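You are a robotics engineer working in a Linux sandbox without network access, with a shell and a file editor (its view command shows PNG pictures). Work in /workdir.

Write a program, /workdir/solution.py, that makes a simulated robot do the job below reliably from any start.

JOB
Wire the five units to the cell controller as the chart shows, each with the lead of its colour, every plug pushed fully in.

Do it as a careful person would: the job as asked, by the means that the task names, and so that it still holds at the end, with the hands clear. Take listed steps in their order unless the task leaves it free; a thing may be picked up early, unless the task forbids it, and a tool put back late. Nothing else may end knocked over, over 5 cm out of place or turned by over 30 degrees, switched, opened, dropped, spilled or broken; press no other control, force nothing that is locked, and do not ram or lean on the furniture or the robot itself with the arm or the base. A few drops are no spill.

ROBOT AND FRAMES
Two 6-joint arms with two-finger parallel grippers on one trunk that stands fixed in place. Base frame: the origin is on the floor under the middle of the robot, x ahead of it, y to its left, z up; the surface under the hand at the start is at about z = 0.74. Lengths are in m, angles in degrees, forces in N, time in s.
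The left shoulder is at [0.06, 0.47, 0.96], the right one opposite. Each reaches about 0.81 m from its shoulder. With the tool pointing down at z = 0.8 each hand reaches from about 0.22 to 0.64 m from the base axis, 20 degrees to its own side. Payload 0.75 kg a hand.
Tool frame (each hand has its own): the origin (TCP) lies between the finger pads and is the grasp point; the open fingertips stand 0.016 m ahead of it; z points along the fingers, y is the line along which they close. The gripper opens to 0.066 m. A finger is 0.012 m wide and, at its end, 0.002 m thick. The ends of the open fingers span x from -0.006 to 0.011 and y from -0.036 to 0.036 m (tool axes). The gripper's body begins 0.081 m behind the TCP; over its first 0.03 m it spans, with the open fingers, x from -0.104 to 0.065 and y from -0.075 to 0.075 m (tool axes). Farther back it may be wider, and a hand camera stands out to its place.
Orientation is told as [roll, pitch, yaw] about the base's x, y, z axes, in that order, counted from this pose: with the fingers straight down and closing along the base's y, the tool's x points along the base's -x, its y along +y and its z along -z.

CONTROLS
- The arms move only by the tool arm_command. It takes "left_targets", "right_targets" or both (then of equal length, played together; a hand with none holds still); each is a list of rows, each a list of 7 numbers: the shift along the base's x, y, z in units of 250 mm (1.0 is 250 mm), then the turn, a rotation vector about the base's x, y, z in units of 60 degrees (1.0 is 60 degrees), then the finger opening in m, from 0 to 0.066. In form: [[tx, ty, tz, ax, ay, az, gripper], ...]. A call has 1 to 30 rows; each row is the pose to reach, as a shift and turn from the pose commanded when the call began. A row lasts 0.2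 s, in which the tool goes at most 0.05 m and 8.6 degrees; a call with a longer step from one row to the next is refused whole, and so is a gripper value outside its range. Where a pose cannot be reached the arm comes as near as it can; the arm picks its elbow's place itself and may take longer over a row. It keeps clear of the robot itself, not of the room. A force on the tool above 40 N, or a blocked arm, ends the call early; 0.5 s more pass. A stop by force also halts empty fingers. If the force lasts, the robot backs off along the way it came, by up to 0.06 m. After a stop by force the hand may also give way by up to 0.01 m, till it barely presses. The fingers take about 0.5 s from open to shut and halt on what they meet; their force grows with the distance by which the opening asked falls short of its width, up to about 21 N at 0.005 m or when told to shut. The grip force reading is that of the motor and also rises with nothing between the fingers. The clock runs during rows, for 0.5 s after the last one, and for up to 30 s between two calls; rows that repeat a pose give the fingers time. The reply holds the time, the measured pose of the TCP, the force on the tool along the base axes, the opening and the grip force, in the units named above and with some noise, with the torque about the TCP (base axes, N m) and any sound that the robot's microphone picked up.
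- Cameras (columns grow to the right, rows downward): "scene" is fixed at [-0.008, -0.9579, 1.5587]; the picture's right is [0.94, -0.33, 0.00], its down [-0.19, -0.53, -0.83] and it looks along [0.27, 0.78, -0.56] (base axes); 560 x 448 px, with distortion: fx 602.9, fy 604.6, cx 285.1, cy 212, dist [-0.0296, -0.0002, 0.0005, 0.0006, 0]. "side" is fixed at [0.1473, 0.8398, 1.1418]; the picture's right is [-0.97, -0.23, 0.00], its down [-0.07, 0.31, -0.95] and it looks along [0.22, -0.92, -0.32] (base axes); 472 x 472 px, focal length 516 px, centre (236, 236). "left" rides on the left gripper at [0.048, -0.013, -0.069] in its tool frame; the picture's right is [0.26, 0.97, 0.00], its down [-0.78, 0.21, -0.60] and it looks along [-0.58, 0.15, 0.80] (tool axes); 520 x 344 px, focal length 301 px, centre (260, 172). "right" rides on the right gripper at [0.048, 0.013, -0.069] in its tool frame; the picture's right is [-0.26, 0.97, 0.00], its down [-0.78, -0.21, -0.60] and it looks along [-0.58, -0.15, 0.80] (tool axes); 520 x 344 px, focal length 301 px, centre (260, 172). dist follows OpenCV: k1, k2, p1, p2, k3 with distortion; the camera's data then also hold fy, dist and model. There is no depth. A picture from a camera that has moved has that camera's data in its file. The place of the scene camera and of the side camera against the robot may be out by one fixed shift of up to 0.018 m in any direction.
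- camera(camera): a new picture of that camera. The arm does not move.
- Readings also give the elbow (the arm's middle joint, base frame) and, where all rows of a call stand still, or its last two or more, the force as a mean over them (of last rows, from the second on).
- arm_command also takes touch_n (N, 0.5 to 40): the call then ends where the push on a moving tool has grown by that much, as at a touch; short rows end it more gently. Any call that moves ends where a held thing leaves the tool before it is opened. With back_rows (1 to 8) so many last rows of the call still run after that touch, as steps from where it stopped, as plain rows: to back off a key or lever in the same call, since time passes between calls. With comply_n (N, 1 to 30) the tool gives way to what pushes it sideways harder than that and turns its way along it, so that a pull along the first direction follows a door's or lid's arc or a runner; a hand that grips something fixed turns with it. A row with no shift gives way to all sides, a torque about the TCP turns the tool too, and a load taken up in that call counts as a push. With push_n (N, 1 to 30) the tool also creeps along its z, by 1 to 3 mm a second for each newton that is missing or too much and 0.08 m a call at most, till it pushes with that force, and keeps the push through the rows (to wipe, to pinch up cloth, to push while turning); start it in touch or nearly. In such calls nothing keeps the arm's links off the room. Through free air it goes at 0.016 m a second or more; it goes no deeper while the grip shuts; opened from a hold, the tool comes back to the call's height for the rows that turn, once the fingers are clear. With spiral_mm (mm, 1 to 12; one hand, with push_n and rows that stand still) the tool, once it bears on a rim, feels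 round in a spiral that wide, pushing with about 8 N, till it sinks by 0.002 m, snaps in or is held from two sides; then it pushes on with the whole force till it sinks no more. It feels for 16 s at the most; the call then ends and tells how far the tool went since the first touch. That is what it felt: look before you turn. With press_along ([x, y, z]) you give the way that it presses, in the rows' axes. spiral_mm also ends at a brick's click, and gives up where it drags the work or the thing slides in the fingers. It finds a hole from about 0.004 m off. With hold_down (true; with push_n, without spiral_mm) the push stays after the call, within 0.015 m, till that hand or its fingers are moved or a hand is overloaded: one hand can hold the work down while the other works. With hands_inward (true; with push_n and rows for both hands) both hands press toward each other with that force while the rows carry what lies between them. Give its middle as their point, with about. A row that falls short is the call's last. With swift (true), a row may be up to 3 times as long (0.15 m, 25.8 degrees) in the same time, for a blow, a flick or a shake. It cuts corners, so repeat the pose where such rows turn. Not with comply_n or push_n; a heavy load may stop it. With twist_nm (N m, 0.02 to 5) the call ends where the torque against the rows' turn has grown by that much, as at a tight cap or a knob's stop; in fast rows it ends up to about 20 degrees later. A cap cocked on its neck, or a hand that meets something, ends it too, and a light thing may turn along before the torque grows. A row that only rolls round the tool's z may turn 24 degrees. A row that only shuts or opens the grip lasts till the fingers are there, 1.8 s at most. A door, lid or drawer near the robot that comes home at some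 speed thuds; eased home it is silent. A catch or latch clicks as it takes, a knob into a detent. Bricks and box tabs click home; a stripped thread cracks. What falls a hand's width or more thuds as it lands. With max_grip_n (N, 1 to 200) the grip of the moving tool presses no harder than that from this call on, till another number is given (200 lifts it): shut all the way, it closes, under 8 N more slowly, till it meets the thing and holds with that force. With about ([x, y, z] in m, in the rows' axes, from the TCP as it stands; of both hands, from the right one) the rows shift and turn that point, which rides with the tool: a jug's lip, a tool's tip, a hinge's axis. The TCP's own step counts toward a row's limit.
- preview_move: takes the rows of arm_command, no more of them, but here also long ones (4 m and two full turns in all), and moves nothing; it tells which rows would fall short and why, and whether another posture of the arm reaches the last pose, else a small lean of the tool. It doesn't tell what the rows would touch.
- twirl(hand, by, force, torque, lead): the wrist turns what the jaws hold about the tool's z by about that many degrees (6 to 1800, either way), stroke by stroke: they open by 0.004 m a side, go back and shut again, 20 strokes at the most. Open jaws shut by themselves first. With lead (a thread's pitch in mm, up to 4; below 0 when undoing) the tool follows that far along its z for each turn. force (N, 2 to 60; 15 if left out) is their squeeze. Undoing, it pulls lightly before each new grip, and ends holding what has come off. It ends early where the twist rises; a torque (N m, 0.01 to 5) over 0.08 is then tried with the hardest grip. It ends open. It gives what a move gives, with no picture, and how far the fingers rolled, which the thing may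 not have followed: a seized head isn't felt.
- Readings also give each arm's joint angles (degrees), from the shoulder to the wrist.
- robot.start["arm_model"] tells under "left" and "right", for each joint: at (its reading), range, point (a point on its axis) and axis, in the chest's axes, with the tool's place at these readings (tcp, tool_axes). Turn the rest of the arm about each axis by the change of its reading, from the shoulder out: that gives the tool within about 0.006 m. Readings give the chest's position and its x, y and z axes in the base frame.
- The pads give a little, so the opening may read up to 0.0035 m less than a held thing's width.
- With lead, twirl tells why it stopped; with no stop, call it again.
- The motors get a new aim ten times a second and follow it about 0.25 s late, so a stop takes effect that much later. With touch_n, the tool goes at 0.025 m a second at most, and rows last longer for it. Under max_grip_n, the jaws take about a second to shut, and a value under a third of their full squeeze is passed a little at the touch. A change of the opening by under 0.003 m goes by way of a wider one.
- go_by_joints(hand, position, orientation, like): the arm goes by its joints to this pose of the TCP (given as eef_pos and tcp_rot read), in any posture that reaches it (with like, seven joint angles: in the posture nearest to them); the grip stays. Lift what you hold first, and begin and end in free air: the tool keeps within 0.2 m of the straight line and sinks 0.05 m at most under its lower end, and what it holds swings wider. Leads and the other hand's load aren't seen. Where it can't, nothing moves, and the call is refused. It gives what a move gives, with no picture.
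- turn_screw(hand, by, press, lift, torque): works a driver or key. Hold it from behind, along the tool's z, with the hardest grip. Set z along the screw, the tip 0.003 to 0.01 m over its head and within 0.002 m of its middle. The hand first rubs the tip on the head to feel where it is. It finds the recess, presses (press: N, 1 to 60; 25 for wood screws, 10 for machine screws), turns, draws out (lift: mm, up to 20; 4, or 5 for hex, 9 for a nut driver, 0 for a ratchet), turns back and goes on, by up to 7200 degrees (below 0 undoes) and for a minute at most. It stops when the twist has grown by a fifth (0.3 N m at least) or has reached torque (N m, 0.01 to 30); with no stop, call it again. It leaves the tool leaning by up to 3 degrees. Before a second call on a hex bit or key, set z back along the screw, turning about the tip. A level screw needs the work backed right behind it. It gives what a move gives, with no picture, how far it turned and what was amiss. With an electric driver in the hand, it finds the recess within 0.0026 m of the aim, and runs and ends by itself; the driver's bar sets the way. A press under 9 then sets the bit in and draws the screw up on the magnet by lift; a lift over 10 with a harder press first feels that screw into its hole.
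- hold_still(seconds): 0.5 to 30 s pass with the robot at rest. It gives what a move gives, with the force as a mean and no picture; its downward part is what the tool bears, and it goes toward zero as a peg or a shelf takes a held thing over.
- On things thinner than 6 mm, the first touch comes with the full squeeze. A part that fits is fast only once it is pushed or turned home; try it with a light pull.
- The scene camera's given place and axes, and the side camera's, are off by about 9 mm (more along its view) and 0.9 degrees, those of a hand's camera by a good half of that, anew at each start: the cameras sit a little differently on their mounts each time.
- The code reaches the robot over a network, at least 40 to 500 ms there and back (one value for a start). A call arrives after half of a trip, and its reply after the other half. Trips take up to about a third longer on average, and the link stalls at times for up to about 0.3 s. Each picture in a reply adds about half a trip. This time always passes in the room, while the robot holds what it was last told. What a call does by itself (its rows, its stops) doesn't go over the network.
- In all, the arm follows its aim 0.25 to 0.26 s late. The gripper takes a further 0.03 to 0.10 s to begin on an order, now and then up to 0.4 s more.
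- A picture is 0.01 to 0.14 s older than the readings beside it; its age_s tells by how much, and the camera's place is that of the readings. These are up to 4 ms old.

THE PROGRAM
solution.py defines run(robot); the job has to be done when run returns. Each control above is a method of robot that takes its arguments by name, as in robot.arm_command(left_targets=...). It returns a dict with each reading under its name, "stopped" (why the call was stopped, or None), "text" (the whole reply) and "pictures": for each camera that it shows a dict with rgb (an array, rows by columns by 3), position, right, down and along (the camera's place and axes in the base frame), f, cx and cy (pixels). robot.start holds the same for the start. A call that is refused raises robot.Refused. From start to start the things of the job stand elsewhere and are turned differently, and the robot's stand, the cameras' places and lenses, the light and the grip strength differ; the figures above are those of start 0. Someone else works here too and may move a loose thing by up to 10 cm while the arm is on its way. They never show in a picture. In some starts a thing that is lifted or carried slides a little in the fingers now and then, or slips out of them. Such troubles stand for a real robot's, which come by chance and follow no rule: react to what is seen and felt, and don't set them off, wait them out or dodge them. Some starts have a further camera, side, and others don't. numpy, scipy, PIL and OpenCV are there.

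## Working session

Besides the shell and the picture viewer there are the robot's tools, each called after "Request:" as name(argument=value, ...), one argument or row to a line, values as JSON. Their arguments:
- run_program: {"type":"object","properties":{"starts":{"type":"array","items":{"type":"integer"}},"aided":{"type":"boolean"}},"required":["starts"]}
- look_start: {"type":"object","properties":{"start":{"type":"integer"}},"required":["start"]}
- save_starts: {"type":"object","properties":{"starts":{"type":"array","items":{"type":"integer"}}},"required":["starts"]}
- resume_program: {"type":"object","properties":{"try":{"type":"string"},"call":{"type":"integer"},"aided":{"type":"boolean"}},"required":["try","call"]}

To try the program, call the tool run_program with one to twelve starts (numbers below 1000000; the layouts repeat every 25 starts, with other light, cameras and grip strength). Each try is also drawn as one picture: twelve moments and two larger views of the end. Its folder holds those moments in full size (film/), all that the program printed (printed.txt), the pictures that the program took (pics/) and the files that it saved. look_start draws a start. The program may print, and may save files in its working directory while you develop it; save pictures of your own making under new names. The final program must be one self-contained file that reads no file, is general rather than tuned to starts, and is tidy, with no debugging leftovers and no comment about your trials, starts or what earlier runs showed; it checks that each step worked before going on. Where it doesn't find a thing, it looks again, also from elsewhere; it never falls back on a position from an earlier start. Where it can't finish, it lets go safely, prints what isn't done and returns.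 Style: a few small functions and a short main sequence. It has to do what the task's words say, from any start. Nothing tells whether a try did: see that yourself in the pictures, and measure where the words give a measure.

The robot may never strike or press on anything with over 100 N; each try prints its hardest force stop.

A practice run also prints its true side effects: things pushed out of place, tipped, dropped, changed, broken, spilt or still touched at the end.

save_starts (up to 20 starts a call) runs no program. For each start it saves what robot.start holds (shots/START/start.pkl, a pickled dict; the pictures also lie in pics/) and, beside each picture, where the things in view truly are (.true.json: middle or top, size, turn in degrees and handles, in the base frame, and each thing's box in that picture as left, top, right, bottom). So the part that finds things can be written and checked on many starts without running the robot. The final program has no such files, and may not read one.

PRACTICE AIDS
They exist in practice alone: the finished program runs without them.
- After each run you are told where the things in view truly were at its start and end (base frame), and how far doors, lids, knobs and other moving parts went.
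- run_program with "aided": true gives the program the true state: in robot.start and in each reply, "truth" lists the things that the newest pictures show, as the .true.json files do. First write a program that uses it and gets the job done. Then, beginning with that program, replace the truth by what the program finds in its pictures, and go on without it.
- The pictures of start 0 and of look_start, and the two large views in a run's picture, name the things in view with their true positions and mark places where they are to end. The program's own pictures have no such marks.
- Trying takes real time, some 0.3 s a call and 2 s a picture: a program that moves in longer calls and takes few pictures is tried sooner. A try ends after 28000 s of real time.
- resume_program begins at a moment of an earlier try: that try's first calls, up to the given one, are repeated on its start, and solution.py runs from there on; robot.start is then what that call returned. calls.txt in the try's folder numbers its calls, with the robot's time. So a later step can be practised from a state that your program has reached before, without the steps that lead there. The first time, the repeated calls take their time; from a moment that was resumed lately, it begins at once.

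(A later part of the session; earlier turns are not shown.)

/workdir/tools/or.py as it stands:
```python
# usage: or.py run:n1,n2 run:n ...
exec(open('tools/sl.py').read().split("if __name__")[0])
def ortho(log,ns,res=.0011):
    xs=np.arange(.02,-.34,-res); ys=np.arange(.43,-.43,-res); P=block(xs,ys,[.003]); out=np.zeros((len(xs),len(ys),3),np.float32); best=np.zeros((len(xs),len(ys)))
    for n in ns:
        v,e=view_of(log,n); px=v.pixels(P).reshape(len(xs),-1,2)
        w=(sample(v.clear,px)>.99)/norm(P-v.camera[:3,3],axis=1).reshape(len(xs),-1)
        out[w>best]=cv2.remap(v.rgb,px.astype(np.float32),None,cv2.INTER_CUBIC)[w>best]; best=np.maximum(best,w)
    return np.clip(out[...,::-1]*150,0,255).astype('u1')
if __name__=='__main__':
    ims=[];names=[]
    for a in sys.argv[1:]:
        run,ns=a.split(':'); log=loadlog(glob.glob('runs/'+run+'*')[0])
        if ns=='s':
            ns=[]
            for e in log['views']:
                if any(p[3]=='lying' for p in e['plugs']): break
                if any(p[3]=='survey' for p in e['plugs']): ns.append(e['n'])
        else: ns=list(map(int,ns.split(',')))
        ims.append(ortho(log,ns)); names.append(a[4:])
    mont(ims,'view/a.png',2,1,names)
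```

```bash
cd /workdir && cat src/c_plug.py dev/log.py dev/short.py; cat tools/lg.sh; ls runs | tail -30
```

```text
# ---------------------------------------------------------------- plugs

# Rolls and dips (degrees) at which a plug may rest on the table.
SLANTS = [(15, 0), (-15, 0), (35, 0), (-35, 0)] + [(roll, dip) for dip in (22, 40, 58) for roll in (0, 30, -30)]


def plug_outline(view, frame):
    """Points on a plug's outline as the camera sees it, their outward normals and weights."""
    hulls = [cv2.convexHull(np.float32(view.pixels(part, frame)), returnPoints=False)[:, 0] for part in PLUG_PARTS]
    points, normals = [], []
    for index, part in enumerate(PLUG_PARTS):
        corners = part[np.r_[hulls[index], hulls[index][0]]]
        pixels = view.pixels(corners, frame)
        lengths = np.r_[0, np.cumsum(norm(np.diff(pixels, axis=0), axis=1))]
        other = np.float32(view.pixels(PLUG_PARTS[1 - index][hulls[1 - index]], frame))
        for length in np.linspace(0, lengths[-1], (64, 24)[index], endpoint=False):
            k = np.searchsorted(lengths, length, "right") - 1
            share = (length - lengths[k]) / (lengths[k + 1] - lengths[k])
            along = (pixels[k + 1] - pixels[k]) / (lengths[k + 1] - lengths[k])
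            point = corners[k] + share * (corners[k + 1] - corners[k])
            covered = cv2.pointPolygonTest(other, tuple(map(float, view.pixels(point, frame))), True) > -1
            if not covered and point[0] > BOOT_END + 0.001:
                points.append(point)
                normals.append((along[1], -along[0]))
    points = np.array(points)
    return points, np.array(normals), np.where(points[:, 0] < PLUG_REAR, 0.5, 1.0)


def hide_plug(view, plug):
    for part in PLUG_PARTS:
        paint(view.clear, view.pixels(apply(plug, part)), 0, 3)


def fit_plug(view, colour, guess, doubt):
    """A plug's pose from its outline near a guess, and the share of the outline that fits.

    doubt tells how far the guess may be off, along and about the plug's own axes.
    """
    size = BLACK_SIZE if colour == "black" else np.eye(4)

    def frame_of(x):
        return inv(view.camera) @ guess @ pose(x[:3], x[3:]) @ size

    state, _, fit = fit_edges(
        view, view.tone(colour), lambda frame: plug_outline(view, frame), frame_of,
        np.zeros(6), np.zeros(6), np.diag(np.square(doubt)), (4, 3, 2, 2))
    return guess @ pose(state[:3], state[3:]), fit.sum() / max(len(fit), 30)


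def track_plug(view, colour, guess, doubt, spread):
    """As fit_plug, but it also searches within spread, in case the plug has moved."""
    frame = inv(view.camera) @ guess
    points, outward, _ = plug_outline(view, frame)
    step = np.clip(0.0012 * view.focal / norm(frame[:3, 3]), 2, 4)
    image = cv2.GaussianBlur(view.tone(colour), (0, 0), step / 2)
    x = best_guess(lambda x: contrast(view, image, points, outward, frame @ pose(x[:3], x[3:]), step),
                   np.zeros(6), spread, count=250)[0]
    near, far = (fit_plug(view, colour, start, doubt) for start in (guess, guess @ pose(x[:3], x[3:])))
    return far if far[1] > near[1] + 0.06 else near


def without_others(view, colour):
    """The same picture with the other coloured leads marked as not clear."""
    view = copy(view)
    view.clear = view.clear * (cv2.dilate(view.covered(colour), np.ones((3, 3))) < 0.5)
    return view


def resting(plug, roll, dip):
    """The pose of a plug at this place that touches the table, rolled about its pin and nose down by dip."""
    plug = levelled(plug) @ pose(turn=(0, dip, 0)) @ pose(turn=(roll, 0, 0))
    corners = np.vstack([block([PLUG_REAR, PLUG_FRONT], *[[-PLUG_HALF, PLUG_HALF]] * 2), circle(PIN_TIP, 0.002)])
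    return shifted(plug, (0, 0, -apply(plug, corners)[:, 2].min()))


def track_lying(view, colour, guess, reach):
    """As track_plug, for a plug on the table: its lead may hold it aslant, and other leads may cross it."""
    view = without_others(view, colour)
    spread = (reach, reach, 0, 0, 0, 20 * reach)
    best = track_plug(view, colour, levelled(guess), LYING_DOUBT, spread)
    for roll, dip in np.radians(SLANTS):
        if best[1] < (0.62 if dip else 0.75):
            plug = track_plug(view, colour, resting(guess, roll, dip), LYING_DOUBT, spread)[0]
            plug, fit = fit_plug(view, colour, plug, TILTED_DOUBT)
            best = max(best, (plug, fit - (0.12 if dip else 0.05)), key=lambda item: item[1])
    return best


def leads_at(view, colour, plug, points):
    """How much another lead shows at each of these points of a plug's frame."""
    return sample(view.others(colour) * cv2.erode(view.clear, np.ones((7, 7))), view.pixels(apply(plug, points)))


def follow_lead(view, colour, plug, count):
    """Poses every 6 mm along a lying plug's lead, heading toward the plug, and how plainly it shows at each."""
    image = np.maximum(view.likeness(colour) * view.clear, 0.4 * np.maximum(view.covered(colour), 1 - view.clear))
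    point, heading, frames, scores = apply(plug, (PLUG_REAR, 0, -0.003)), yaw_of(plug), [], []
    for index in range(count):
        turns = np.radians(np.arange(-40, 41, 5) if index else [0])
        ways = -np.c_[np.cos(heading + turns), np.sin(heading + turns), 0 * turns]
        along = sample(image, view.pixels(point + ways[:, None] * np.arange(0.004, 0.017, 0.002)[:, None])).mean(1)
        best = (along - 0.3 * turns ** 2).argmax()
        if along[best] < 0.3 or point[0] > -0.012:
            break
        point, heading = point + 0.006 * ways[best], heading + turns[best]
        frames.append(flat_pose(*point[:2], PLUG_HALF, heading))
        scores.append(along[best])
    return frames, scores


def end_for_end(plug):
    return plug @ flat_pose(PLUG_FRONT + PLUG_REAR, 0, 0, np.pi)


def right_way_round(view, colour, plug):
    """Whether a lying plug's lead leaves it at the rear, as far as the picture tells."""
    rear, front = (sum(follow_lead(view, colour, way, 6)[1]) for way in (plug, end_for_end(plug)))
    return front < rear + 1.4


def lying_plugs(view, colour, least):
    """The plugs of a colour that lie on the table in this view and score more than least, as (pose, score)."""
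    signs = (np.maximum(2 * view.likeness(colour), 1.2 * view.covered(colour)) - 1) * view.clear
    xs, ys, eye = np.arange(-0.4, 0.05, MM), np.arange(-0.56, 0.56, MM), view.camera[:3, 3]
    ground = view.matrix() @ np.array([[0, MM, xs[0]], [MM, 0, ys[0]], [0, 0, PLUG_HALF], [0, 0, 1]])
    plan = cv2.warpPerspective(signs, ground, (len(ys), len(xs)), flags=cv2.WARP_INVERSE_MAP | cv2.INTER_LINEAR)
    plan[eye[0] + (xs - eye[0]) * eye[2] / (eye[2] - PLUG_HALF) > -0.003] = 0
    blobs = cv2.blur(plan, (11, 11)) - 0.7 * np.maximum(cv2.blur(plan, (61, 61)) + 0.3, 0)
    blobs[-50:] = blobs[:50] = blobs[:, -50:] = blobs[:, :50] = -1
    plugs = []
    for _ in range(4):
        row, column = np.unravel_index(blobs.argmax(), blobs.shape)
        if blobs[row, column] < least:
            break
        patch = plan[row - 50:row + 51, column - 50:column + 51]
        plug, score = match_plug(view, patch, np.array([xs[row], ys[column], PLUG_HALF]))
        cv2.circle(blobs, (int(column), int(row)), 14, -1, -1)
        whole = sample(view.clear, view.pixels(apply(plug, block([-0.03, -0.015, 0, 0.018], [-0.01, 0, 0.01], [0]))))
        if score > least and whole.mean() > 0.8 and all(norm(gap(plug, other)[:3]) > 0.013 for other, _ in plugs):
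            plug = plug if right_way_round(view, colour, plug) else end_for_end(plug)
            plug, fit = track_plug(without_others(view, colour), colour, plug, FAR_DOUBT, (0.006, 0, 0, 0, 0, 0))
            plugs.append((levelled(plug), min(score, fit - 0.08)))
    return [(plug, score) for plug, score in plugs if score > least]


def levelled(plug):
    return flat_pose(*plug[:2, 3], PLUG_HALF, yaw_of(plug))


def dip_of(plug):
    return np.arcsin(-plug[2, 0])


def upright(plug):
    """A lying plug's pose as the fingers take it: not rolled, and level unless it hangs nose down."""
    frame = shifted(levelled(plug), (0, 0, max(plug[2, 3] - PLUG_HALF - 0.001, 0)))
    return frame @ pose(turn=(0, dip_of(plug) * (dip_of(plug) > 15 * DEG), 0))


def match_plug(view, patch, middle):
    """The best pose of a plug in a patch of a plan view of the table, and its score."""
    eye, best = view.camera[:3, 3], (None, -np.inf)
    lead = np.vstack([circle(BOOT_END, 0.002), circle(BOOT_END - 0.008, 0.002)])
    for yaw in np.arange(0, 360, 7.5) * DEG:
        shape = np.zeros((71, 71), np.float32)
        for part in (*PLUG_PARTS, lead):
            rays = apply(flat_pose(*middle, yaw), part) - eye
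            flat = eye + rays * (middle[2] - eye[2]) / rays[:, 2:] - middle
            paint(shape, flat[:, 1::-1] / MM + 35, 1)
        rim = cv2.dilate(shape, np.ones((9, 9))) - shape
        scores = cv2.matchTemplate(patch, (shape - 0.3 * rim) / (shape + 0.3 * rim).sum(), cv2.TM_CCORR)
        if scores.max() > best[1]:
            row, column = np.unravel_index(scores.argmax(), scores.shape)
            best = flat_pose(*middle + np.array([row - 15, column - 15, 0]) * MM, yaw), scores.max()
    return best


def lead_points(view, colour):
    """Points on the table, in front of the equipment, that have a lead's colour."""
    points = block(np.arange(-0.35, -0.01, 0.003), np.arange(-0.45, 0.45, 0.003), [0.003])
    pixels = view.pixels(points).reshape(-1, 300, 2)
    return points[sample(view.likeness(colour) * view.clear, pixels).ravel() > 0.4]


# ---- development logging (not part of the final program)
import pickle, time, traceback
np.set_printoptions(precision=1, suppress=True, linewidth=200)
U = np.r_[[1000] * 3, [1 / DEG] * 3]
say = print
OUT = open('log.txt', 'w')
def print(*a):
    say(*a, file=OUT, flush=True)
    if not str(a[0]).startswith((' ', '==')): say('[%s]' % LAST.get('call'), *a)
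LOG = {'views': [], 'moves': [], 'events': []}
LAST = {'t': [], 'time': 0}
def six(T): return gap(T, np.eye(4)) * U
def wrap(owner, name, after=None, before=None):
    f = owner[name] if isinstance(owner, dict) else getattr(owner, name)
    def g(*a, **k):
        b = before(*a, **k) if before else None
        r = f(*a, **k)
        if after: after(r, b, *a, **k)
        return r
    owner.__setitem__(name, g) if isinstance(owner, dict) else setattr(owner, name, g)
G = globals()
def _view(v, b, arm):
    v.n = len(LOG['views'])
    LOG['views'].append(dict(n=v.n, arm=arm.name, call=LAST.get('call'), white=arm.white, camera=v.camera, mount=arm.mount, width=arm.width, held=arm.held,
                             focal=v.focal, centre=v.centre, seen=v.seen, plugs=[], state=arm.state, joints=arm.joints, truth=LAST['t']))
wrap(Arm, 'view', _view)
def _locate(r, b, arm, v, *a):
    LOG['views'][v.n].update(camera=v.camera, seen=v.seen, state=arm.state)
    print(' look', v.n, arm.name[0], 'call', LAST.get('call'), 'seen', len(v.seen), 'corr', gap(arm.tool(), arm.tool(b)) * U, 'w %.1f' % (arm.width * 1000))
wrap(Arm, 'locate', _locate, lambda arm, *a: arm.state.copy())
def _track(r, b, view, colour, guess, doubt, *a):
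    kind = 'lying' if doubt is LYING_DOUBT else 'held' if doubt is HELD_DOUBT else 'seated'
    LOG['views'][view.n]['plugs'].append((colour, r[0], r[1], kind, guess))
    t = sorted((t for t in LAST['t'] if t['name'] == colour + ' plug'), key=lambda t: norm(np.array(t['centre'][:2]) - LAST['bench'][:2] - r[0][:2, 3]))
    print('   ' + kind, colour, six(r[0]), 'tip', apply(r[0], (PIN_TIP, 0, 0)) * 1000, '%.2f' % r[1], 'd', six(inv(guess) @ r[0]), *([t[0]['centre'], t[0]['yaw'], t[0]['tilt']] if t else []))
def _tl(r, b, view, colour, guess, reach):
    LAST['quiet'] = False; _track(r, b, view, colour, guess, LYING_DOUBT)
wrap(G, 'track_plug', lambda *a: None if LAST.get('quiet') else _track(*a))
wrap(G, 'track_lying', _tl, lambda *a: LAST.update(quiet=True))
wrap(G, 'crossing_pairs', lambda r, b, *a: print('PAIRS', r))
wrap(G, 'lead_order', lambda r, b, *a: print('== order', r))
wrap(G, 'next_job', lambda r, b, cell: print('== job', r[1], r[2], 'loose', *['%s(%d %d %d)' % (i.colour[:3], *six(i.plug)[[0, 1, 5]]) for i in cell.loose]))
wrap(G, 'check_sockets', lambda r, b, cell: print('CHECKED', cell.not_home(), cell.empty(), {k: round(float(v) * 1000, 1) for k, v in cell.depths.items()}))
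def _lying(r, b, view, colour, least):
    LAST['quiet'] = False
    LOG['views'][view.n]['plugs'] += [(colour, p, s, 'survey', None) for p, s in r]
    if r: print('   survey', colour, *['(%d %d %d) %.2f' % (*six(p)[[0, 1, 5]], s) for p, s in r])
wrap(G, 'lying_plugs', _lying, lambda *a: LAST.update(quiet=True))
def _move(r, b, arm, *goals, **k):
    print('     move', arm.name[0], '' if r else 'STOPPED', k.get('push', ''), gap(arm.tool(), goals[-1]) * U, 'q', (arm.joints[2:] / DEG).round(), 'F', arm.force)
    LOG['moves'].append(dict(arm=arm.name, q0=b[0], slack0=b[1], q=arm.joints, cmd=arm.solve(arm.command, arm.joints)[0], goal=arm.joints_for(goals[-1], arm.joints)[0], k=k, ok=r, F=arm.force, T=LAST['T'], n=len(goals)))
wrap(Arm, 'move', _move, lambda arm, *a, **k: (arm.joints, arm.slack))
def _read(r, b, arm, reply):
    LAST['T'] = reply[arm.name + '_ft_torque']; LAST['bench'] = arm.state[:2]; LAST['time'] = reply['t']
    if reply.get('stopped'): print('STOP', reply['stopped'])
    for k in reply:
        if 'sound' in k or 'heard' in k: print(' SOUND', k, reply[k]) if reply[k] == 'snap' else print('SOUND', reply[k])
wrap(Arm, 'read', _read)
def _grip(r, b, arm, o): print('     grip', o, 'w %.1f' % (arm.width * 1000))
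wrap(Arm, 'grip', _grip)
def _say(name):
    def b(*a, **k):
        print('==', name, 't=%.0f' % LAST['time'], 'call', LAST.get('call'), *[x.name if isinstance(x, Arm) else (x.colour, six(x.plug)[[0, 1, 5]].round().tolist()) if isinstance(x, Loose) else six(x) if isinstance(x, np.ndarray) and x.shape == (4, 4) else round(x / DEG) if isinstance(x, float) else x for x in a if not isinstance(x, (Cell, np.ndarray)) or np.shape(x) == (4, 4)])
    if name in G: wrap(G, name, None, b)
for _n in ('pick', 'plug_in', 'set_down', 'next_job', 'enter', 'push_home', 'recover', 'push_again', 'check_sockets', 'put_aside', 'read_chart', 'pull_back', 'draw_out', 'first_fit', 'lay_anew'): _say(_n)
_tb = recover
def recover(cell):
    print('   ' + traceback.format_exc()[-600:].replace('\n', '\n   ')); _tb(cell)
_run = run
def run(robot):
    LAST['call'] = 0
    class Spy:
        start = robot.start; Refused = robot.Refused
        def __getattr__(self, name):
            def f(**k):
                r = getattr(robot, name)(**k); LAST['call'] += 1
                if name == 'camera':
                    LAST['t'] = r.get('truth') or []
                    if r.get('heard'): print('SOUND in camera', r['heard'])
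                return r
            return f
    t0 = time.time()
    try: _run(Spy())
    finally:
        pickle.dump(LOG, open('log.pkl', 'wb')); OUT.close(); say('sim s', round(LAST['time']), 'calls', LAST['call'], 'real s', round(time.time() - t0), 'cpu', round(time.process_time()))
def wire_all(cell):
    for y in (0.25, 0.08, -0.08, -0.25):
        look_over(cell, -0.17, y)
    print('LOOSE', *['%s(%d %d %d)' % (i.colour[:3], *six(i.plug)[[0, 1, 5]]) for i in cell.loose])
#!/bin/bash
# usage: lg.sh run from to [m]
f=/workdir/runs/$1/log.txt
awk -v a=$2 -v b=$3 '{ if (match($0,/call [0-9]+/)) c=substr($0,RSTART+5,RLENGTH-5)+0; if (c>=a && c<=b) print }' $f | grep -v -E "^   ( *File|Trace|  +[a-z_]+\(|  +r = |  +raise|   *[~^]|raise|<run|\^|$)|probe" | if [ -z "$4" ]; then grep -v "     move\|     grip"; else cat; fi | cut -c1-200
016_start112
016_start117
017_start102
017_start108
017_start112
017_start117
017_start118
017_start121
017_start122
017_start123
018_start127
018_start128
018_start129
018_start132
018_start133
018_start134
018_start138
018_start139
018_start141
018_start144
018_start145
018_start149
019_start123
019_start127
019_start128
019_start129
019_start133
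019_start138
019_start139
019_start149
```

```bash
cd /workdir && grep -n "STOP" -B14 -A8 runs/019_start128/log.txt | cut -c1-220 | head -80; cat runs/019_start128/printed.txt | head -40; ls runs/019_start128
```

```text
86-PAIRS [('red', 'blue'), ('yellow', 'black')]
87-== lay_anew t=101 call 42 yellow
88-== pick t=101 call 42 right ('yellow', [-138.0, -1.0, 3.0]) 24 0
89-     move r   [-3.4 -5.7 -5.7 -1.  -0.   0.7] q [ 93. -33.  43.  77.] F [-2.4 -4.2  4.6]
90- look 20 r call 44 seen 3 corr [ 0.3 -0.4 -0.6 -0.  -0.1 -0. ] w 32.4
91-   lying yellow [-137.9   -0.     7.2   -0.3    0.9    0.9] tip [-113.9    0.4    6.8] 0.93 d [ 0.5  1.1 -0.3 -0.3  0.9 -1.7] [0.406, -0.07, 0.747] -89.0 90
92-     grip 0.001 w 0.1
93-     move r   [-2.8  0.6 -1.6 -0.1  0.1  0.3] q [ 86. -32.  43.  75.] F [ -8.9 -12.3   3.6]
94-     grip 0.032 w 32.1
95- look 21 r call 48 seen 2 corr [-0.   0.1  0.1 -0.  -0.  -0. ] w 32.1
96-   lying yellow [-137.8   -0.     7.1    0.3    1.1    0.6] tip [-113.8    0.2    6.7] 0.84 d [ 0.1 -0.  -0.4  0.3  1.1 -0.3] [0.406, -0.07, 0.747] -89.0 90
97-     move r   [ 1.5  0.4  1.1  0.2 -0.   0.1] q [ 85. -32.  42.  76.] F [ -8.3 -10.3   5.3]
98-     move r   [ 2.1 -0.6 -0.1  0.1 -0.2 -0.1] q [ 85. -33.  41.  77.] F [-0.5 -2.5  5.1]
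99-     move r   [-0.7 -1.2 -0.6 -0.2  0.4 -0.4] q [ 85. -32.  42.  77.] F [ 0.8  0.9 -6.1]
100:STOP stopped in row 2 (right hand): the force on the tool passed its limit at 239 N (the readings are from after the stop); the commanded pose is now the measured one
101-     grip 0.0 w 13.7
102-     move r   [ 2.4  7.5  3.6  0.6  0.3 -0.1] q [ 86. -29.  46.  75.] F [-0.1  1.2 -8.6]
103- look 22 r call 54 seen 1 corr [-0.1  0.  -0.1  0.  -0.1  0. ] w 13.7
104-   held yellow [-151.4    7.3   46.1    0.4    2.4   -0.5] tip [-127.4    7.    45.1] 0.83 d [-0.2 -0.1  0.  -0.2  2.2 -1.1] [0.392, -0.063, 0.787] -90.0 90
105-     move r   [5.4 5.3 7.2 0.8 0.3 0.8] q [ 75. -38.  27.  35.] F [-4.5 -2.5  0.3]
106-     move r   [ -2.3 -10.    5.4  -0.6  -2.3  -0.1] q [ 90. -46.  40.  83.] F [ -8.2 -12.5   4. ]
107- look 23 r call 60 seen 1 corr [-0.2 -0.4  0.3 -0.   0.   0.1] w 13.6
108-   held yellow [-112.6  -11.2   56.4   -0.7   -7.3    2.4] tip [-88.8 -10.2  59.4] 0.87 d [-0.7  0.1  0.5 -0.2  0.4 -0.1] [0.432, -0.081, 0.796] -87.0 99
[42] PAIRS [('red', 'blue'), ('yellow', 'black')]
[52] STOP stopped in row 2 (right hand): the force on the tool passed its limit at 239 N (the readings are from after the stop); the commanded pose is now the measured one
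[96] LOOSE red(-76 185 -30) red(-112 126 -28) yel(-94 -77 3) yel(-98 0 2) gre(-81 -326 36) gre(-123 -271 34) blu(-83 326 -1) blu(-100 278 0) bla(-57 39 3) bla(-22 -43 18)
sim s 231 calls 96 real s 529 cpu 88
calls.txt
film
film.png
log.pkl
log.txt
pics
printed.txt
solution.py
```

```bash
cd /workdir && for d in runs/01[4-9]_*; do echo -n "$d: "; grep -h "^STOP" $d/log.txt | cut -c1-150 | tr '\n' '|'; echo; done
```

```text
runs/014_start0: STOP stopped in row 3 (left hand): the force on the tool passed its limit at 40 N (the readings are from after the stop); the commanded pose is now th|STOP stopped in row 3 (right hand): the force on the tool passed its limit at 40 N (the readings are from after the stop); the commanded pose is now t|STOP stopped in row 2 (right hand): the force on the tool passed its limit at 47 N (the readings are from after the stop); the commanded pose is now t|STOP stopped in row 3 (right hand): the force on the tool passed its limit at 40 N (the readings are from after the stop); the commanded pose is now t|STOP stopped in row 3 (right hand): the force on the tool passed its limit at 40 N (the readings are from after the stop); the commanded pose is now t|STOP stopped in row 3 (right hand): the force on the tool passed its limit at 40 N (the readings are from after the stop); the commanded pose is now t|
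runs/014_start16: 
runs/014_start20: STOP stopped in row 3 (right hand): the force on the tool passed its limit at 40 N (the readings are from after the stop); the commanded pose is now t|STOP stopped in row 3 (left hand): the force on the tool passed its limit at 40 N (the readings are from after the stop); the commanded pose is now th|STOP stopped in row 3 (right hand): the force on the tool passed its limit at 40 N (the readings are from after the stop); the commanded pose is now t|STOP stopped in row 3 (right hand): the force on the tool passed its limit at 40 N (the readings are from after the stop); the commanded pose is now t|STOP stopped in row 2 (right hand): the force on the tool passed its limit at 40 N (the readings are from after the stop); the commanded pose is now t|STOP stopped in row 3 (right hand): the force on the tool passed its limit at 40 N (the readings are from after the stop); the commanded pose is now t|STOP stopped in row 4 (right hand): the force on the tool passed its limit at 40 N (the readings are from after the stop); the commanded pose is now t|STOP stopped in row 3 (right hand): the force on the tool passed its limit at 40 N (the readings are from after the stop); the commanded pose is now t|STOP stopped in row 3 (right hand): the force on the tool passed its limit at 40 N (the readings are from after the stop); the commanded pose is now t|STOP stopped in row 3 (right hand): the force on the tool passed its limit at 40 N (the readings are from after the stop); the commanded pose is now t|STOP stopped in row 3 (right hand): the force on the tool passed its limit at 40 N (the readings are from after the stop); the commanded pose is now t|STOP stopped in row 3 (right hand): the force on the tool passed its limit at 40 N (the readings are from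 after the stop); the commanded pose is now t|STOP stopped in row 3 (right hand): the force on the tool passed its limit at 40 N (the readings are from after the stop); the commanded pose is now t|STOP stopped in row 3 (right hand): the force on the tool passed its limit at 40 N (the readings are from after the stop); the commanded pose is now t|
runs/014_start5: STOP stopped in row 6 (left hand): the arm was blocked; the commanded pose is now the measured one|STOP stopped in row 5 (left hand): the force on the tool passed its limit at 40 N (the readings are from after the stop) (hand on the robot's body); t|
runs/015_start0: 
runs/015_start15: 
runs/015_start5: 
runs/015_start6: 
runs/016_start101: STOP stopped in row 3 (right hand): the force on the tool passed its limit at 40 N (the readings are from after the stop); the commanded pose is now t|
runs/016_start102: STOP stopped in row 3 (right hand): the force on the tool passed its limit at 40 N (the readings are from after the stop); the commanded pose is now t|
runs/016_start103: STOP stopped in row 3 (left hand): the force on the tool passed its limit at 40 N (the readings are from after the stop); the commanded pose is now th|
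runs/016_start108: 
runs/016_start110: 
runs/016_start111: STOP stopped in row 5 (left hand): the force on the tool passed its limit at 40 N (the readings are from after the stop); the commanded pose is now th|STOP stopped in row 3 (left hand): the force on the tool passed its limit at 40 N (the readings are from after the stop); the commanded pose is now th|STOP stopped in row 3 (left hand): the force on the tool passed its limit at 40 N (the readings are from after the stop); the commanded pose is now th|
runs/016_start112: STOP stopped in row 1 (left hand): the force on the tool passed its limit at 40 N (the readings are from after the stop); the commanded pose is now th|STOP stopped in row 1 (left hand): the force on the tool passed its limit at 52 N (the readings are from after the stop); the commanded pose is now th|
runs/016_start117: 
runs/017_start102: STOP stopped in row 2 (left hand): the force on the tool passed its limit at 40 N (the readings are from after the stop); the commanded pose is now th|STOP stopped in row 2 (left hand): the force on the tool passed its limit at 40 N (the readings are from after the stop); the commanded pose is now th|
runs/017_start108: 
runs/017_start112: STOP stopped in row 1 (left hand): the force on the tool passed its limit at 40 N (the readings are from after the stop); the commanded pose is now th|STOP stopped in row 1 (left hand): the force on the tool passed its limit at 40 N (the readings are from after the stop); the commanded pose is now th|
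runs/017_start117: 
runs/017_start118: STOP stopped in row 1 (right hand): the force on the tool passed its limit at 40 N (the readings are from after the stop); the commanded pose is now t|
runs/017_start121: 
runs/017_start122: 
runs/017_start123: 
runs/018_start127: STOP stopped in row 4 (right hand): the force on the tool passed its limit at 40 N (the readings are from after the stop); the commanded pose is now t|
runs/018_start128: STOP stopped in row 3 (right hand): the force on the tool passed its limit at 40 N (the readings are from after the stop); the commanded pose is now t|
runs/018_start129: 
runs/018_start132: 
runs/018_start133: 
runs/018_start134: 
runs/018_start138: STOP stopped in row 2 (right hand): the held thing left the tool; the commanded pose is now the measured one|
runs/018_start139: 
runs/018_start141: 
runs/018_start144: 
runs/018_start145: 
runs/018_start149: 
runs/019_start123: 
runs/019_start127: 
runs/019_start128: STOP stopped in row 2 (right hand): the force on the tool passed its limit at 239 N (the readings are from after the stop); the commanded pose is now |
runs/019_start129: 
runs/019_start133: 
runs/019_start138: 
runs/019_start139: 
runs/019_start149: 
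```

```bash
cd /workdir && cat tools/cr.py; python tools/cr.py 019_128:20-22; cat runs/019_start128/calls.txt | sed -n 44,56p | cut -c1-300
```

```text
# usage: cr.py run:n,n,a-b ... : crops around the first plug of each view
exec(open('tools/sl.py').read().split("if __name__")[0])
ims=[];names=[]
for a in sys.argv[1:]:
    run,ns=a.split(':'); log=loadlog(glob.glob('runs/'+run.replace('_','_start'))[0])
    for s in ns.split(','):
        p=s.split('-')
        for n in range(int(p[0]),int(p[-1])+1):
            v,e=view_of(log,n); v.clear[:]=1; im=show(v)
            c=v.pixels(e['plugs'][0][1][:3,3]) if e['plugs'] else np.array([260,120]); x=int(np.clip(c[0]-110,0,300)); y=int(np.clip(c[1]-110,0,124))
            ims.append(im[y:y+220,x:x+220]); names.append('%s %d'%(run[-3:],n))
mont(ims,'view/a.png',min(7,len(ims)),1,names)
44 110.2 s camera
45 112.3 s arm_command
46 114.1 s arm_command
47 116.1 s arm_command
48 116.2 s camera
49 118.2 s arm_command
50 119.4 s arm_command
51 120.4 s arm_command
52 122.1 s arm_command
53 123.9 s arm_command
54 124.0 s camera
55 131.6 s arm_command
56 133.5 s arm_command
```

View /workdir/view/a.png

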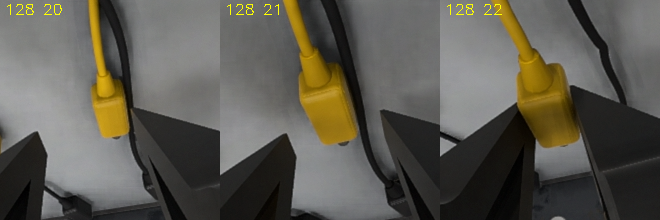

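```bash
cd /workdir && cat runs/018_start127/printed.txt; grep -E "^==|CHECKED|SOUND|STOP|Trying" runs/018_start127/log.txt | cut -c1-170; cat tools/hi.py; cat dev/fix.py
```

```text
[401] STOP stopped in row 4 (right hand): the force on the tool passed its limit at 40 N (the readings are from after the stop); the commanded pose is now the measured one
[446] CHECKED 0 [] {'24 V': 9.9, 'OUT 1': 9.5, 'IN 2': 9.8, 'STOP': 9.2, 'OUT 3': 9.7, 'LAMP': 9.5, 'HORN': 10.0, 'IN 1': 10.0, 'DOOR': 10.0, 'SUPPLY': 10.0}
sim s 816 calls 447 real s 1589 cpu 144
== first_fit t=6 call 1 left 6
== first_fit t=21 call 11 right -6
== read_chart t=36 call 21
== next_job t=49 call 26
== order ('yellow', 'green', 'black', 'blue', 'red')
== job 24 V None loose red(-98 194 9) red(-138 120 21) yel(-96 -216 -5) yel(-89 -147 -6) gre(-123 -300 13) gre(-106 -370 14) blu(-167 312 25) blu(-137 246 23) bla(-67 -17
== pick t=66 call 32 left ('red', [-139.0, 121.0, 21.0]) 24 0
== draw_out t=90 call 43 left red 7
== plug_in t=90 call 43 left 24 V 24 0
== enter t=94 call 45 left 24 V 0 (0, 0)
== push_home t=104 call 53 left 24 V 0
 SOUND heard snap
== next_job t=114 call 59
== job HORN -0.08499999999999999 loose red(-98 194 9) yel(-96 -216 -6) yel(-88 -146 -4) gre(-123 -300 13) gre(-106 -370 14) blu(-166 313 28) blu(-137 246 23) bla(-67 -17 
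== put_aside t=120 call 62 ('black', [-68.0, -18.0, -13.0]) HORN -5
== pick t=126 call 64 right ('black', [-68.0, -18.0, -13.0]) 30 0
== draw_out t=145 call 75 right black -5
== set_down t=145 call 75 right black [-90.  -85.    7.5   0.    0.    0. ]
== next_job t=157 call 82
== job OUT 1 None loose red(-98 194 8) yel(-96 -217 -6) yel(-88 -147 -7) gre(-106 -370 11) gre(-123 -302 14) blu(-137 246 23) blu(-166 313 28) bla(-88 -84 -18) bla(-56 50
== pick t=163 call 85 left ('black', [-56.0, 51.0, -15.0]) 24 0
== draw_out t=186 call 96 left black -1
== plug_in t=186 call 96 left OUT 1 24 -30
== enter t=190 call 98 left OUT 1 -30 (0, 0)
== push_home t=201 call 106 left OUT 1 -30
 SOUND heard snap
== next_job t=209 call 111
== job STOP 0.08499999999999999 loose red(-98 194 8) yel(-96 -216 -6) yel(-88 -146 -5) gre(-123 -300 13) gre(-106 -368 11) blu(-166 313 28) blu(-137 246 23) bla(-88 -83 -
== put_aside t=214 call 114 ('yellow', [-89.0, -146.0, -5.0]) STOP 5
== pick t=222 call 116 right ('yellow', [-89.0, -146.0, -5.0]) 24 0
== draw_out t=242 call 127 right yellow 5
== set_down t=247 call 128 right yellow [-190.    99.     7.5    0.     0.    25. ]
== next_job t=259 call 135
== job IN 2 None loose red(-98 194 8) yel(-89 -211 -39) yel(-190 99 24) gre(-123 -300 12) gre(-106 -368 12) blu(-166 313 28) blu(-137 246 23) bla(-88 -83 -23)
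== pick t=263 call 137 right ('yellow', [-90.0, -211.0, -39.0]) 30 0
== draw_out t=285 call 148 right yellow 1
== plug_in t=285 call 148 right IN 2 30 20
== enter t=290 call 150 right IN 2 20 (0, 0)
== push_home t=301 call 158 right IN 2 20
 SOUND heard snap
== next_job t=310 call 163
== job SUPPLY 0.19677687722544135 loose red(-97 196 0) yel(-188 100 30) gre(-123 -300 12) gre(-106 -368 12) blu(-167 312 25) blu(-137 246 23) bla(-88 -84 -23)
== put_aside t=315 call 166 ('red', [-98.0, 197.0, 1.0]) SUPPLY 11
== pick t=323 call 168 left ('red', [-98.0, 197.0, 1.0]) 24 0
== draw_out t=342 call 179 left red 11
== set_down t=342 call 179 left red [-90.  168.8   7.5   0.    0.    0. ]
== next_job t=354 call 186
== job STOP None loose red(-88 169 -3) yel(-188 100 29) gre(-123 -300 12) gre(-106 -368 12) blu(-167 312 25) blu(-136 245 29) bla(-88 -84 -23)
== pick t=357 call 188 left ('yellow', [-189.0, 100.0, 30.0]) 24 0
== draw_out t=379 call 199 left yellow 12
== plug_in t=379 call 199 left STOP 24 0
== enter t=383 call 201 left STOP 0 (0, 0)
== push_home t=394 call 209 left STOP 0
 SOUND heard snap
== next_job t=405 call 215
== job OUT 3 None loose red(-88 169 -3) gre(-123 -300 13) gre(-106 -369 9) blu(-167 312 25) blu(-136 245 29) bla(-88 -84 -23)
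== pick t=411 call 218 right ('green', [-124.0, -301.0, 13.0]) 17 0
== draw_out t=432 call 229 right green -7
== plug_in t=432 call 229 right OUT 3 17 0
== enter t=436 call 231 right OUT 3 0 (0, 0)
== push_home t=447 call 239 right OUT 3 0
 SOUND heard snap
== next_job t=458 call 245
== job LAMP None loose red(-88 169 -3) gre(-105 -367 -13) blu(-167 312 25) blu(-136 245 29) bla(-88 -84 -23)
== pick t=461 call 247 right ('green', [-106.0, -367.0, -14.0]) 17 0
== draw_out t=481 call 258 right green -16
== plug_in t=481 call 258 right LAMP 17 0
== enter t=485 call 260 right LAMP 0 (0, 0)
== enter t=498 call 268 right LAMP 0 (0, 0.0012)
== push_home t=507 call 276 right LAMP 0
 SOUND heard snap
== next_job t=520 call 283
== job HORN None loose red(-88 169 -3) blu(-166 313 27) blu(-136 245 29) bla(-88 -83 -23)
== pick t=523 call 285 right ('black', [-88.0, -84.0, -23.0]) 24 0
== draw_out t=544 call 296 right black -20
== plug_in t=544 call 296 right HORN 24 -10
== enter t=548 call 298 right HORN -10 (0, 0)
== push_home t=559 call 306 right HORN -10
 SOUND heard snap
== next_job t=567 call 311
== job DOOR 0.015 loose red(-87 170 -6) blu(-166 312 25) blu(-139 242 51)
== put_aside t=573 call 314 ('blue', [-140.0, 242.0, 51.0]) DOOR 1
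== pick t=580 call 316 left ('blue', [-140.0, 242.0, 51.0]) 24 0
== draw_out t=600 call 327 left blue 1
== set_down t=604 call 328 left blue [-210.   -13.     7.5    0.     0.     0. ]
== next_job t=616 call 335
== job IN 1 None loose red(-87 170 -6) blu(-168 185 58) blu(-210 -12 0)
== pick t=620 call 337 left ('blue', [-168.0, 185.0, 59.0]) 24 0
== draw_out t=646 call 350 left blue 4
== plug_in t=646 call 350 left IN 1 24 -10
== enter t=651 call 352 left IN 1 -10 (0, 0)
== enter t=663 call 360 left IN 1 -10 (0, 0.0012)
== push_home t=672 call 368 left IN 1 -10
 SOUND heard snap
== next_job t=681 call 373
== job DOOR None loose red(-123 118 75) blu(-220 -4 50)
== pick t=687 call 376 right ('blue', [-221.0, -5.0, 51.0]) 17 0
== draw_out t=708 call 387 right blue -11
== plug_in t=708 call 387 right DOOR 17 0
== enter t=712 call 389 right DOOR 0 (0, 0)
== push_home t=723 call 397 right DOOR 0
STOP stopped in row 4 (right hand): the force on the tool passed its limit at 40 N (the readings are from after the stop); the commanded pose is now the measured one
 SOUND heard snap
     move r STOPPED 15 [-5.2  0.6 -1.7 -0.4  0.6  0.4] q [ 92. -21.  32.  46.] F [ 1.  -0.3  3.3]
== next_job t=736 call 404
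== job SUPPLY None loose red(-124 80 92)
== pick t=741 call 407 left ('red', [-125.0, 80.0, 92.0]) 17 0
== draw_out t=764 call 419 left red 18
== plug_in t=764 call 419 left SUPPLY 17 0
== enter t=770 call 421 left SUPPLY 0 (0, 0)
== push_home t=780 call 429 left SUPPLY 0
 SOUND heard snap
== check_sockets t=793 call 437
CHECKED 0 [] {'24 V': 9.9, 'OUT 1': 9.5, 'IN 2': 9.8, 'STOP': 9.2, 'OUT 3': 9.7, 'LAMP': 9.5, 'HORN': 10.0, 'IN 1': 10.0, 'DOOR': 10.0, 'SUPPLY': 10.0}
# usage: hi.py run [from to]: the high views as plans, one per job
exec(open('tools/or.py').read().split("if __name__=='__main__':\n    ims")[0].replace("'__main__'","'x'"))
log=loadlog('runs/'+sys.argv[1]); a,b=(list(map(int,sys.argv[2:4]))+[0,9999])[:2] if len(sys.argv)>2 else (0,9999)
groups=[[]]
for e in log['views']:
    if e['camera'][2,3]>.3 and a<=e['call']<=b: groups[-1].append(e['n'])
    elif groups[-1]: groups.append([])
groups=[g for g in groups if g and g[0]>8][:18]
mont([ortho(log,g,.0016) for g in groups],'view/a.png',3,1,['%d c%d'%(g[0],log['views'][g[0]]['call']) for g in groups])


STEPS = 3
def read_chart(cell):
    return {"SUPPLY": "red", "24 V": "red", "STOP": "yellow", "IN 2": "yellow", "DOOR": "blue", "IN 1": "blue", "LAMP": "green", "OUT 3": "green", "HORN": "black", "OUT 1": "black"}
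```

View /workdir/runs/018_start127/film.png

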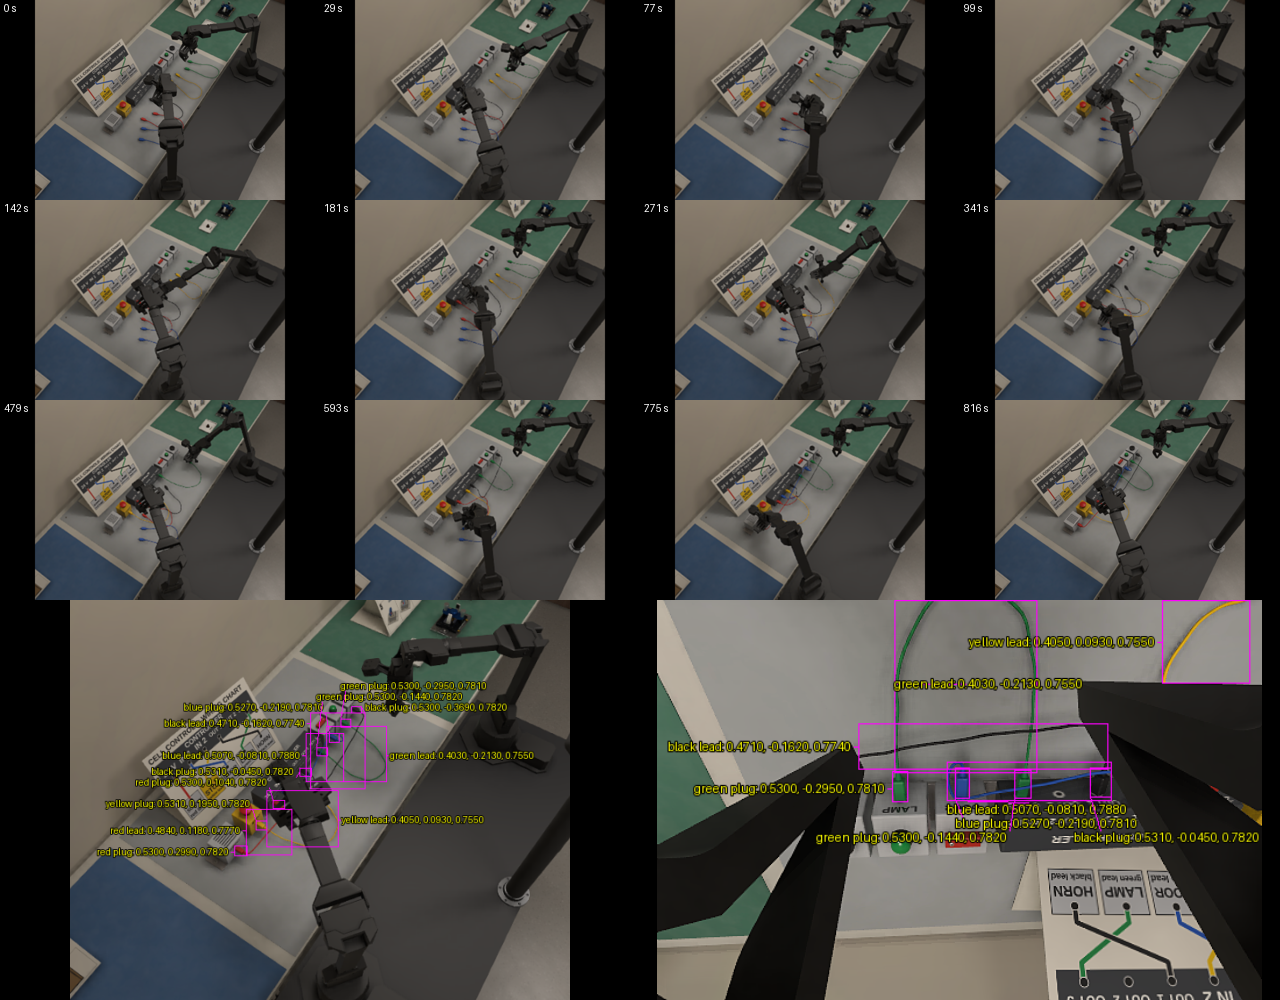

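```bash
cd /workdir && sed -n 1,135p src/b_view.py; cat tools/sl.py; cat tools/or.py
```

```text
# ---------------------------------------------------------------- pictures

class View:
    """A hand camera's picture, with the camera's pose in the bench frame."""

    def __init__(self, picture, white):
        self.rgb = (picture["rgb"] / white).astype(np.float32)
        self.hue, saturation, self.bright = cv2.split(
            cv2.cvtColor(cv2.GaussianBlur(self.rgb, (0, 0), 0.8), cv2.COLOR_RGB2HSV))
        self.tint = saturation * self.bright / (self.bright + 0.1)
        self.focal = picture["f"]
        self.centre = np.array([picture["cx"], picture["cy"]]) - 0.5
        self.clear = np.ones(self.rgb.shape[:2], np.float32)
        self.camera = np.eye(4)
        self.seen = []

    def pixels(self, points, frame=None):
        """Where points show; frame leads from their frame to the camera's."""
        local = apply(inv(self.camera) if frame is None else frame, points)
        return local[..., :2] / np.maximum(local[..., 2:], 0.005) * self.focal + self.centre

    def matrix(self):
        """The 3 x 4 matrix that projects points of the bench frame."""
        return np.c_[np.diag([self.focal, self.focal, 1])[:, :2], np.r_[self.centre, 1]] @ inv(self.camera)[:3]

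    def normals(self, marks, frame):
        points, along = marks[:, :3], marks[:, 3:]
        step = self.pixels(points + 1e-4 * along, frame) - self.pixels(points, frame)
        return step[:, ::-1] * (1, -1) / (norm(step, axis=1)[:, None] + 1e-9)

    def tone(self, colour):
        """An image that is high on a lead of this colour, evened out for shade."""
        return self.rgb @ np.float32(COLOURS[colour]) / (cv2.blur(self.bright, (31, 31)) + 0.15)

    @lru_cache(maxsize=10)
    def likeness(self, colour):
        """How much each pixel looks like a lead of this colour, from 0 to 1."""
        size = int(0.04 * self.focal / max(self.camera[2, 3], 0.09))
        if colour == "black":
            around = cv2.morphologyEx(self.bright, cv2.MORPH_CLOSE, np.ones((size, size), np.uint8))
            return ramp(self.bright / (around + 0.02), 0.72, 0.52) * ramp(self.tint, 0.3, 0.2)
        chroma = self.tint * (self.bright + 0.1) * (abs((self.hue - HUES[colour] + 180) % 360 - 180) < 26)
        peak = cv2.dilate(chroma, np.ones((size // 4, size // 4), np.uint8))
        return ramp(chroma / (peak + 0.01), 0.3, 0.55) * ramp(self.tint, 0.12, 0.22)

    def others(self, colour, among=COLOURS):
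        """How much each pixel looks like a lead of another colour."""
        images = [self.likeness(name) for name in among if name != colour]
        return np.max(images, 0) * (ramp(self.tint, 0.22, 0.3) if colour == "black" else 1)

    @lru_cache(maxsize=2)
    def covered(self, colour):
        """Where other coloured leads show, also where their colour blends with this one."""
        own, others, patch = self.likeness(colour), self.others(colour, HUES), np.ones((7, 7))
        blend = cv2.morphologyEx(np.maximum(own, others), cv2.MORPH_CLOSE, patch) - own
        return np.maximum(others, np.minimum(blend, cv2.dilate(others, patch, iterations=2)))


def camera_pose(picture):
    axes = np.transpose([picture[key] for key in ("right", "down", "along")])
    return pose(picture["position"], Rotation.from_matrix(axes).as_rotvec())


def ramp(values, low, high):
    return np.clip((values - low) / (high - low), 0, 1)


def sample(image, pixels):
    """Values of an image at pixels; zero outside it."""
    grid = np.clip(pixels, -1e4, 1e4).astype(np.float32).reshape(len(pixels), -1, 2)
    values = cv2.remap(image, grid, None, cv2.INTER_LINEAR)
    return values.reshape(pixels.shape[:-1] + image.shape[2:])


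def paint(image, pixels, value, margin=0):
    """Fill the convex hull of these pixels."""
    hull = cv2.convexHull(np.round(np.clip(pixels, -3000, 3000) * 8).astype(np.int32))
    cv2.fillConvexPoly(image, hull, value, shift=3)
    if margin:
        cv2.polylines(image, [hull], True, value, 2 * margin, shift=3)


def edge_offsets(view, image, pixels, normals, reach, falling):
    """Distance along each normal to the strongest edge, and how far to trust it."""
    steps = np.arange(-reach - 1.5, reach + 1.6, 0.5)
    line = pixels[:, None] + normals[:, None] * steps[:, None]
    slope = gaussian_filter1d(sample(image, line), 1.5, axis=1, order=1)
    strength = -slope if falling else norm(slope, axis=2)
    strength = strength * (sample(view.clear, line) > 0.99)
    before, top, after = strength[:, :-2], strength[:, 1:-1], strength[:, 2:]
    peaks = top * (top >= before) * (top >= after) * (np.minimum(before, after) > 0)
    best = (peaks * (1 - 0.4 * (steps[1:-1] / (reach + 0.5)) ** 2)).argmax(1)
    before, top, after = (values[np.arange(len(best)), best] for values in (before, peaks, after))
    offsets = steps[best + 1] + 0.25 * (before - after) / np.minimum(before - 2 * top + after, -1e-6)
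    return np.where(top > 0, offsets, 0), ramp(top, 0.008, 0.028)


def refine(view, frame_of, state, prior, cover, matches):
    """Robust least squares: move the state till model points lie on what was matched to them.

    matches holds the points, and for each a direction in the picture, the matched
    distance along it, a weight and the miss (pixels) beyond which it counts little.
    """
    points, normals, distances, weights, scale = matches

    def misses(x):
        return (view.pixels(points, frame_of(x)) * normals).sum(1) - distances

    miss, stiffness = misses(state), inv(cover)
    slopes = np.array([misses(state + 1e-6 * d) - miss for d in np.eye(len(state))]).T / 1e-6
    step = np.zeros(len(state))
    for widen in (4, 2, 1, 1):
        trust = weights / (1 + ((miss + slopes @ step) / (scale * widen)) ** 2) ** 2
        known = stiffness + slopes.T @ (slopes * trust[:, None])
        step = -np.linalg.solve(known, slopes.T @ (trust * miss) + stiffness @ (state - prior))
    return state + step, inv(known), trust


def fit_edges(view, image, outline, frame_of, state, prior, cover, reaches):
    """Fit a model's outline to a picture's edges; gives state, covariance and each point's fit."""
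    for reach in reaches:
        frame = frame_of(state)
        points, normals, weights = outline(frame)
        pixels = view.pixels(points, frame)
        offsets, found = edge_offsets(view, image, pixels, normals, reach, image.ndim == 2)
        distances = (pixels * normals).sum(1) + offsets
        matches = (points, normals, distances, weights * found, 0.4 + reach / 3)
        state, left, trust = refine(view, frame_of, state, prior, cover, matches)
    return state, left, np.sqrt(trust / weights)[sample(view.clear, pixels) > 0.99]


def best_guess(score, state, spread, rounds=5, count=300):
    """Random search around a state, narrowing in on the highest score."""
# usage: sl.py run  n1 n2 a-b ... [-c] (crop) 
exec(open('tools/lib.py').read())
def loadlog(run):
    log=pickle.load(open(run+'/log.pkl','rb')); log['run']=run; return log
def view_of(log,n):
    e=log['views'][n]; fs=sorted(glob.glob(f"{log['run']}/pics/*_{e['arm']}.png"),key=lambda f:int(os.path.basename(f).split('_')[0])); f=[fs[-1-sum(x['arm']==e['arm'] for x in log['views'][n+1:])]]
    v=View(dict(rgb=cv2.imread(f[0])[...,::-1],f=e['focal'],cx=e['centre'][0]+.5,cy=e['centre'][1]+.5),e['white']); v.camera=e['camera']; v.seen=e['seen']; v.n=n
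    hide_fingers(v,e['mount'],e['width']); return v,e
if __name__=='__main__':
    run=glob.glob('runs/'+sys.argv[1]+'*')[0] if not os.path.isdir('runs/'+sys.argv[1]) else 'runs/'+sys.argv[1]
    log=loadlog(run); ns=[]; crop='-c' in sys.argv; raw='-r' in sys.argv
    for a in sys.argv[2:]:
        if a[0]!='-': p=a.split('-'); ns+=list(range(int(p[0]),min(int(p[-1])+1,len(log['views']))))
    ims=[]
    for n in ns:
        v,e=view_of(log,n); k=2 if crop else 1
        v.clear[:]=1; im=show(v,k)
        if not raw:
            m=equipment_marks(list(SOCKETS),v.camera[:3,3])[0][:,:3]; dots(im,v.pixels(m[::2]),k)
            for c,p,f,*_ in e["plugs"]: drawplug(im,v,p,k)
        ims.append(im[:480,360:680] if crop else im)
    mont(ims,'view/a.png',min(len(ims),6 if crop else 3),1,ns)
# usage: or.py run:n1,n2 run:n ...
exec(open('tools/sl.py').read().split("if __name__")[0])
def ortho(log,ns,res=.0011):
    xs=np.arange(.02,-.34,-res); ys=np.arange(.43,-.43,-res); P=block(xs,ys,[.003]); out=np.zeros((len(xs),len(ys),3),np.float32); best=np.zeros((len(xs),len(ys)))
    for n in ns:
        v,e=view_of(log,n); px=v.pixels(P).reshape(len(xs),-1,2)
        w=(sample(v.clear,px)>.99)/norm(P-v.camera[:3,3],axis=1).reshape(len(xs),-1)
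        out[w>best]=cv2.remap(v.rgb,px.astype(np.float32),None,cv2.INTER_CUBIC)[w>best]; best=np.maximum(best,w)
    return np.clip(out[...,::-1]*150,0,255).astype('u1')
if __name__=='__main__':
    ims=[];names=[]
    for a in sys.argv[1:]:
        run,ns=a.split(':'); log=loadlog(glob.glob('runs/'+run+'*')[0])
        if ns=='s':
            ns=[]
            for e in log['views']:
                if any(p[3]=='lying' for p in e['plugs']): break
                if any(p[3]=='survey' for p in e['plugs']): ns.append(e['n'])
        else: ns=list(map(int,ns.split(',')))
        ims.append(ortho(log,ns)); names.append(a[4:])
    mont(ims,'view/a.png',2,1,names)
```

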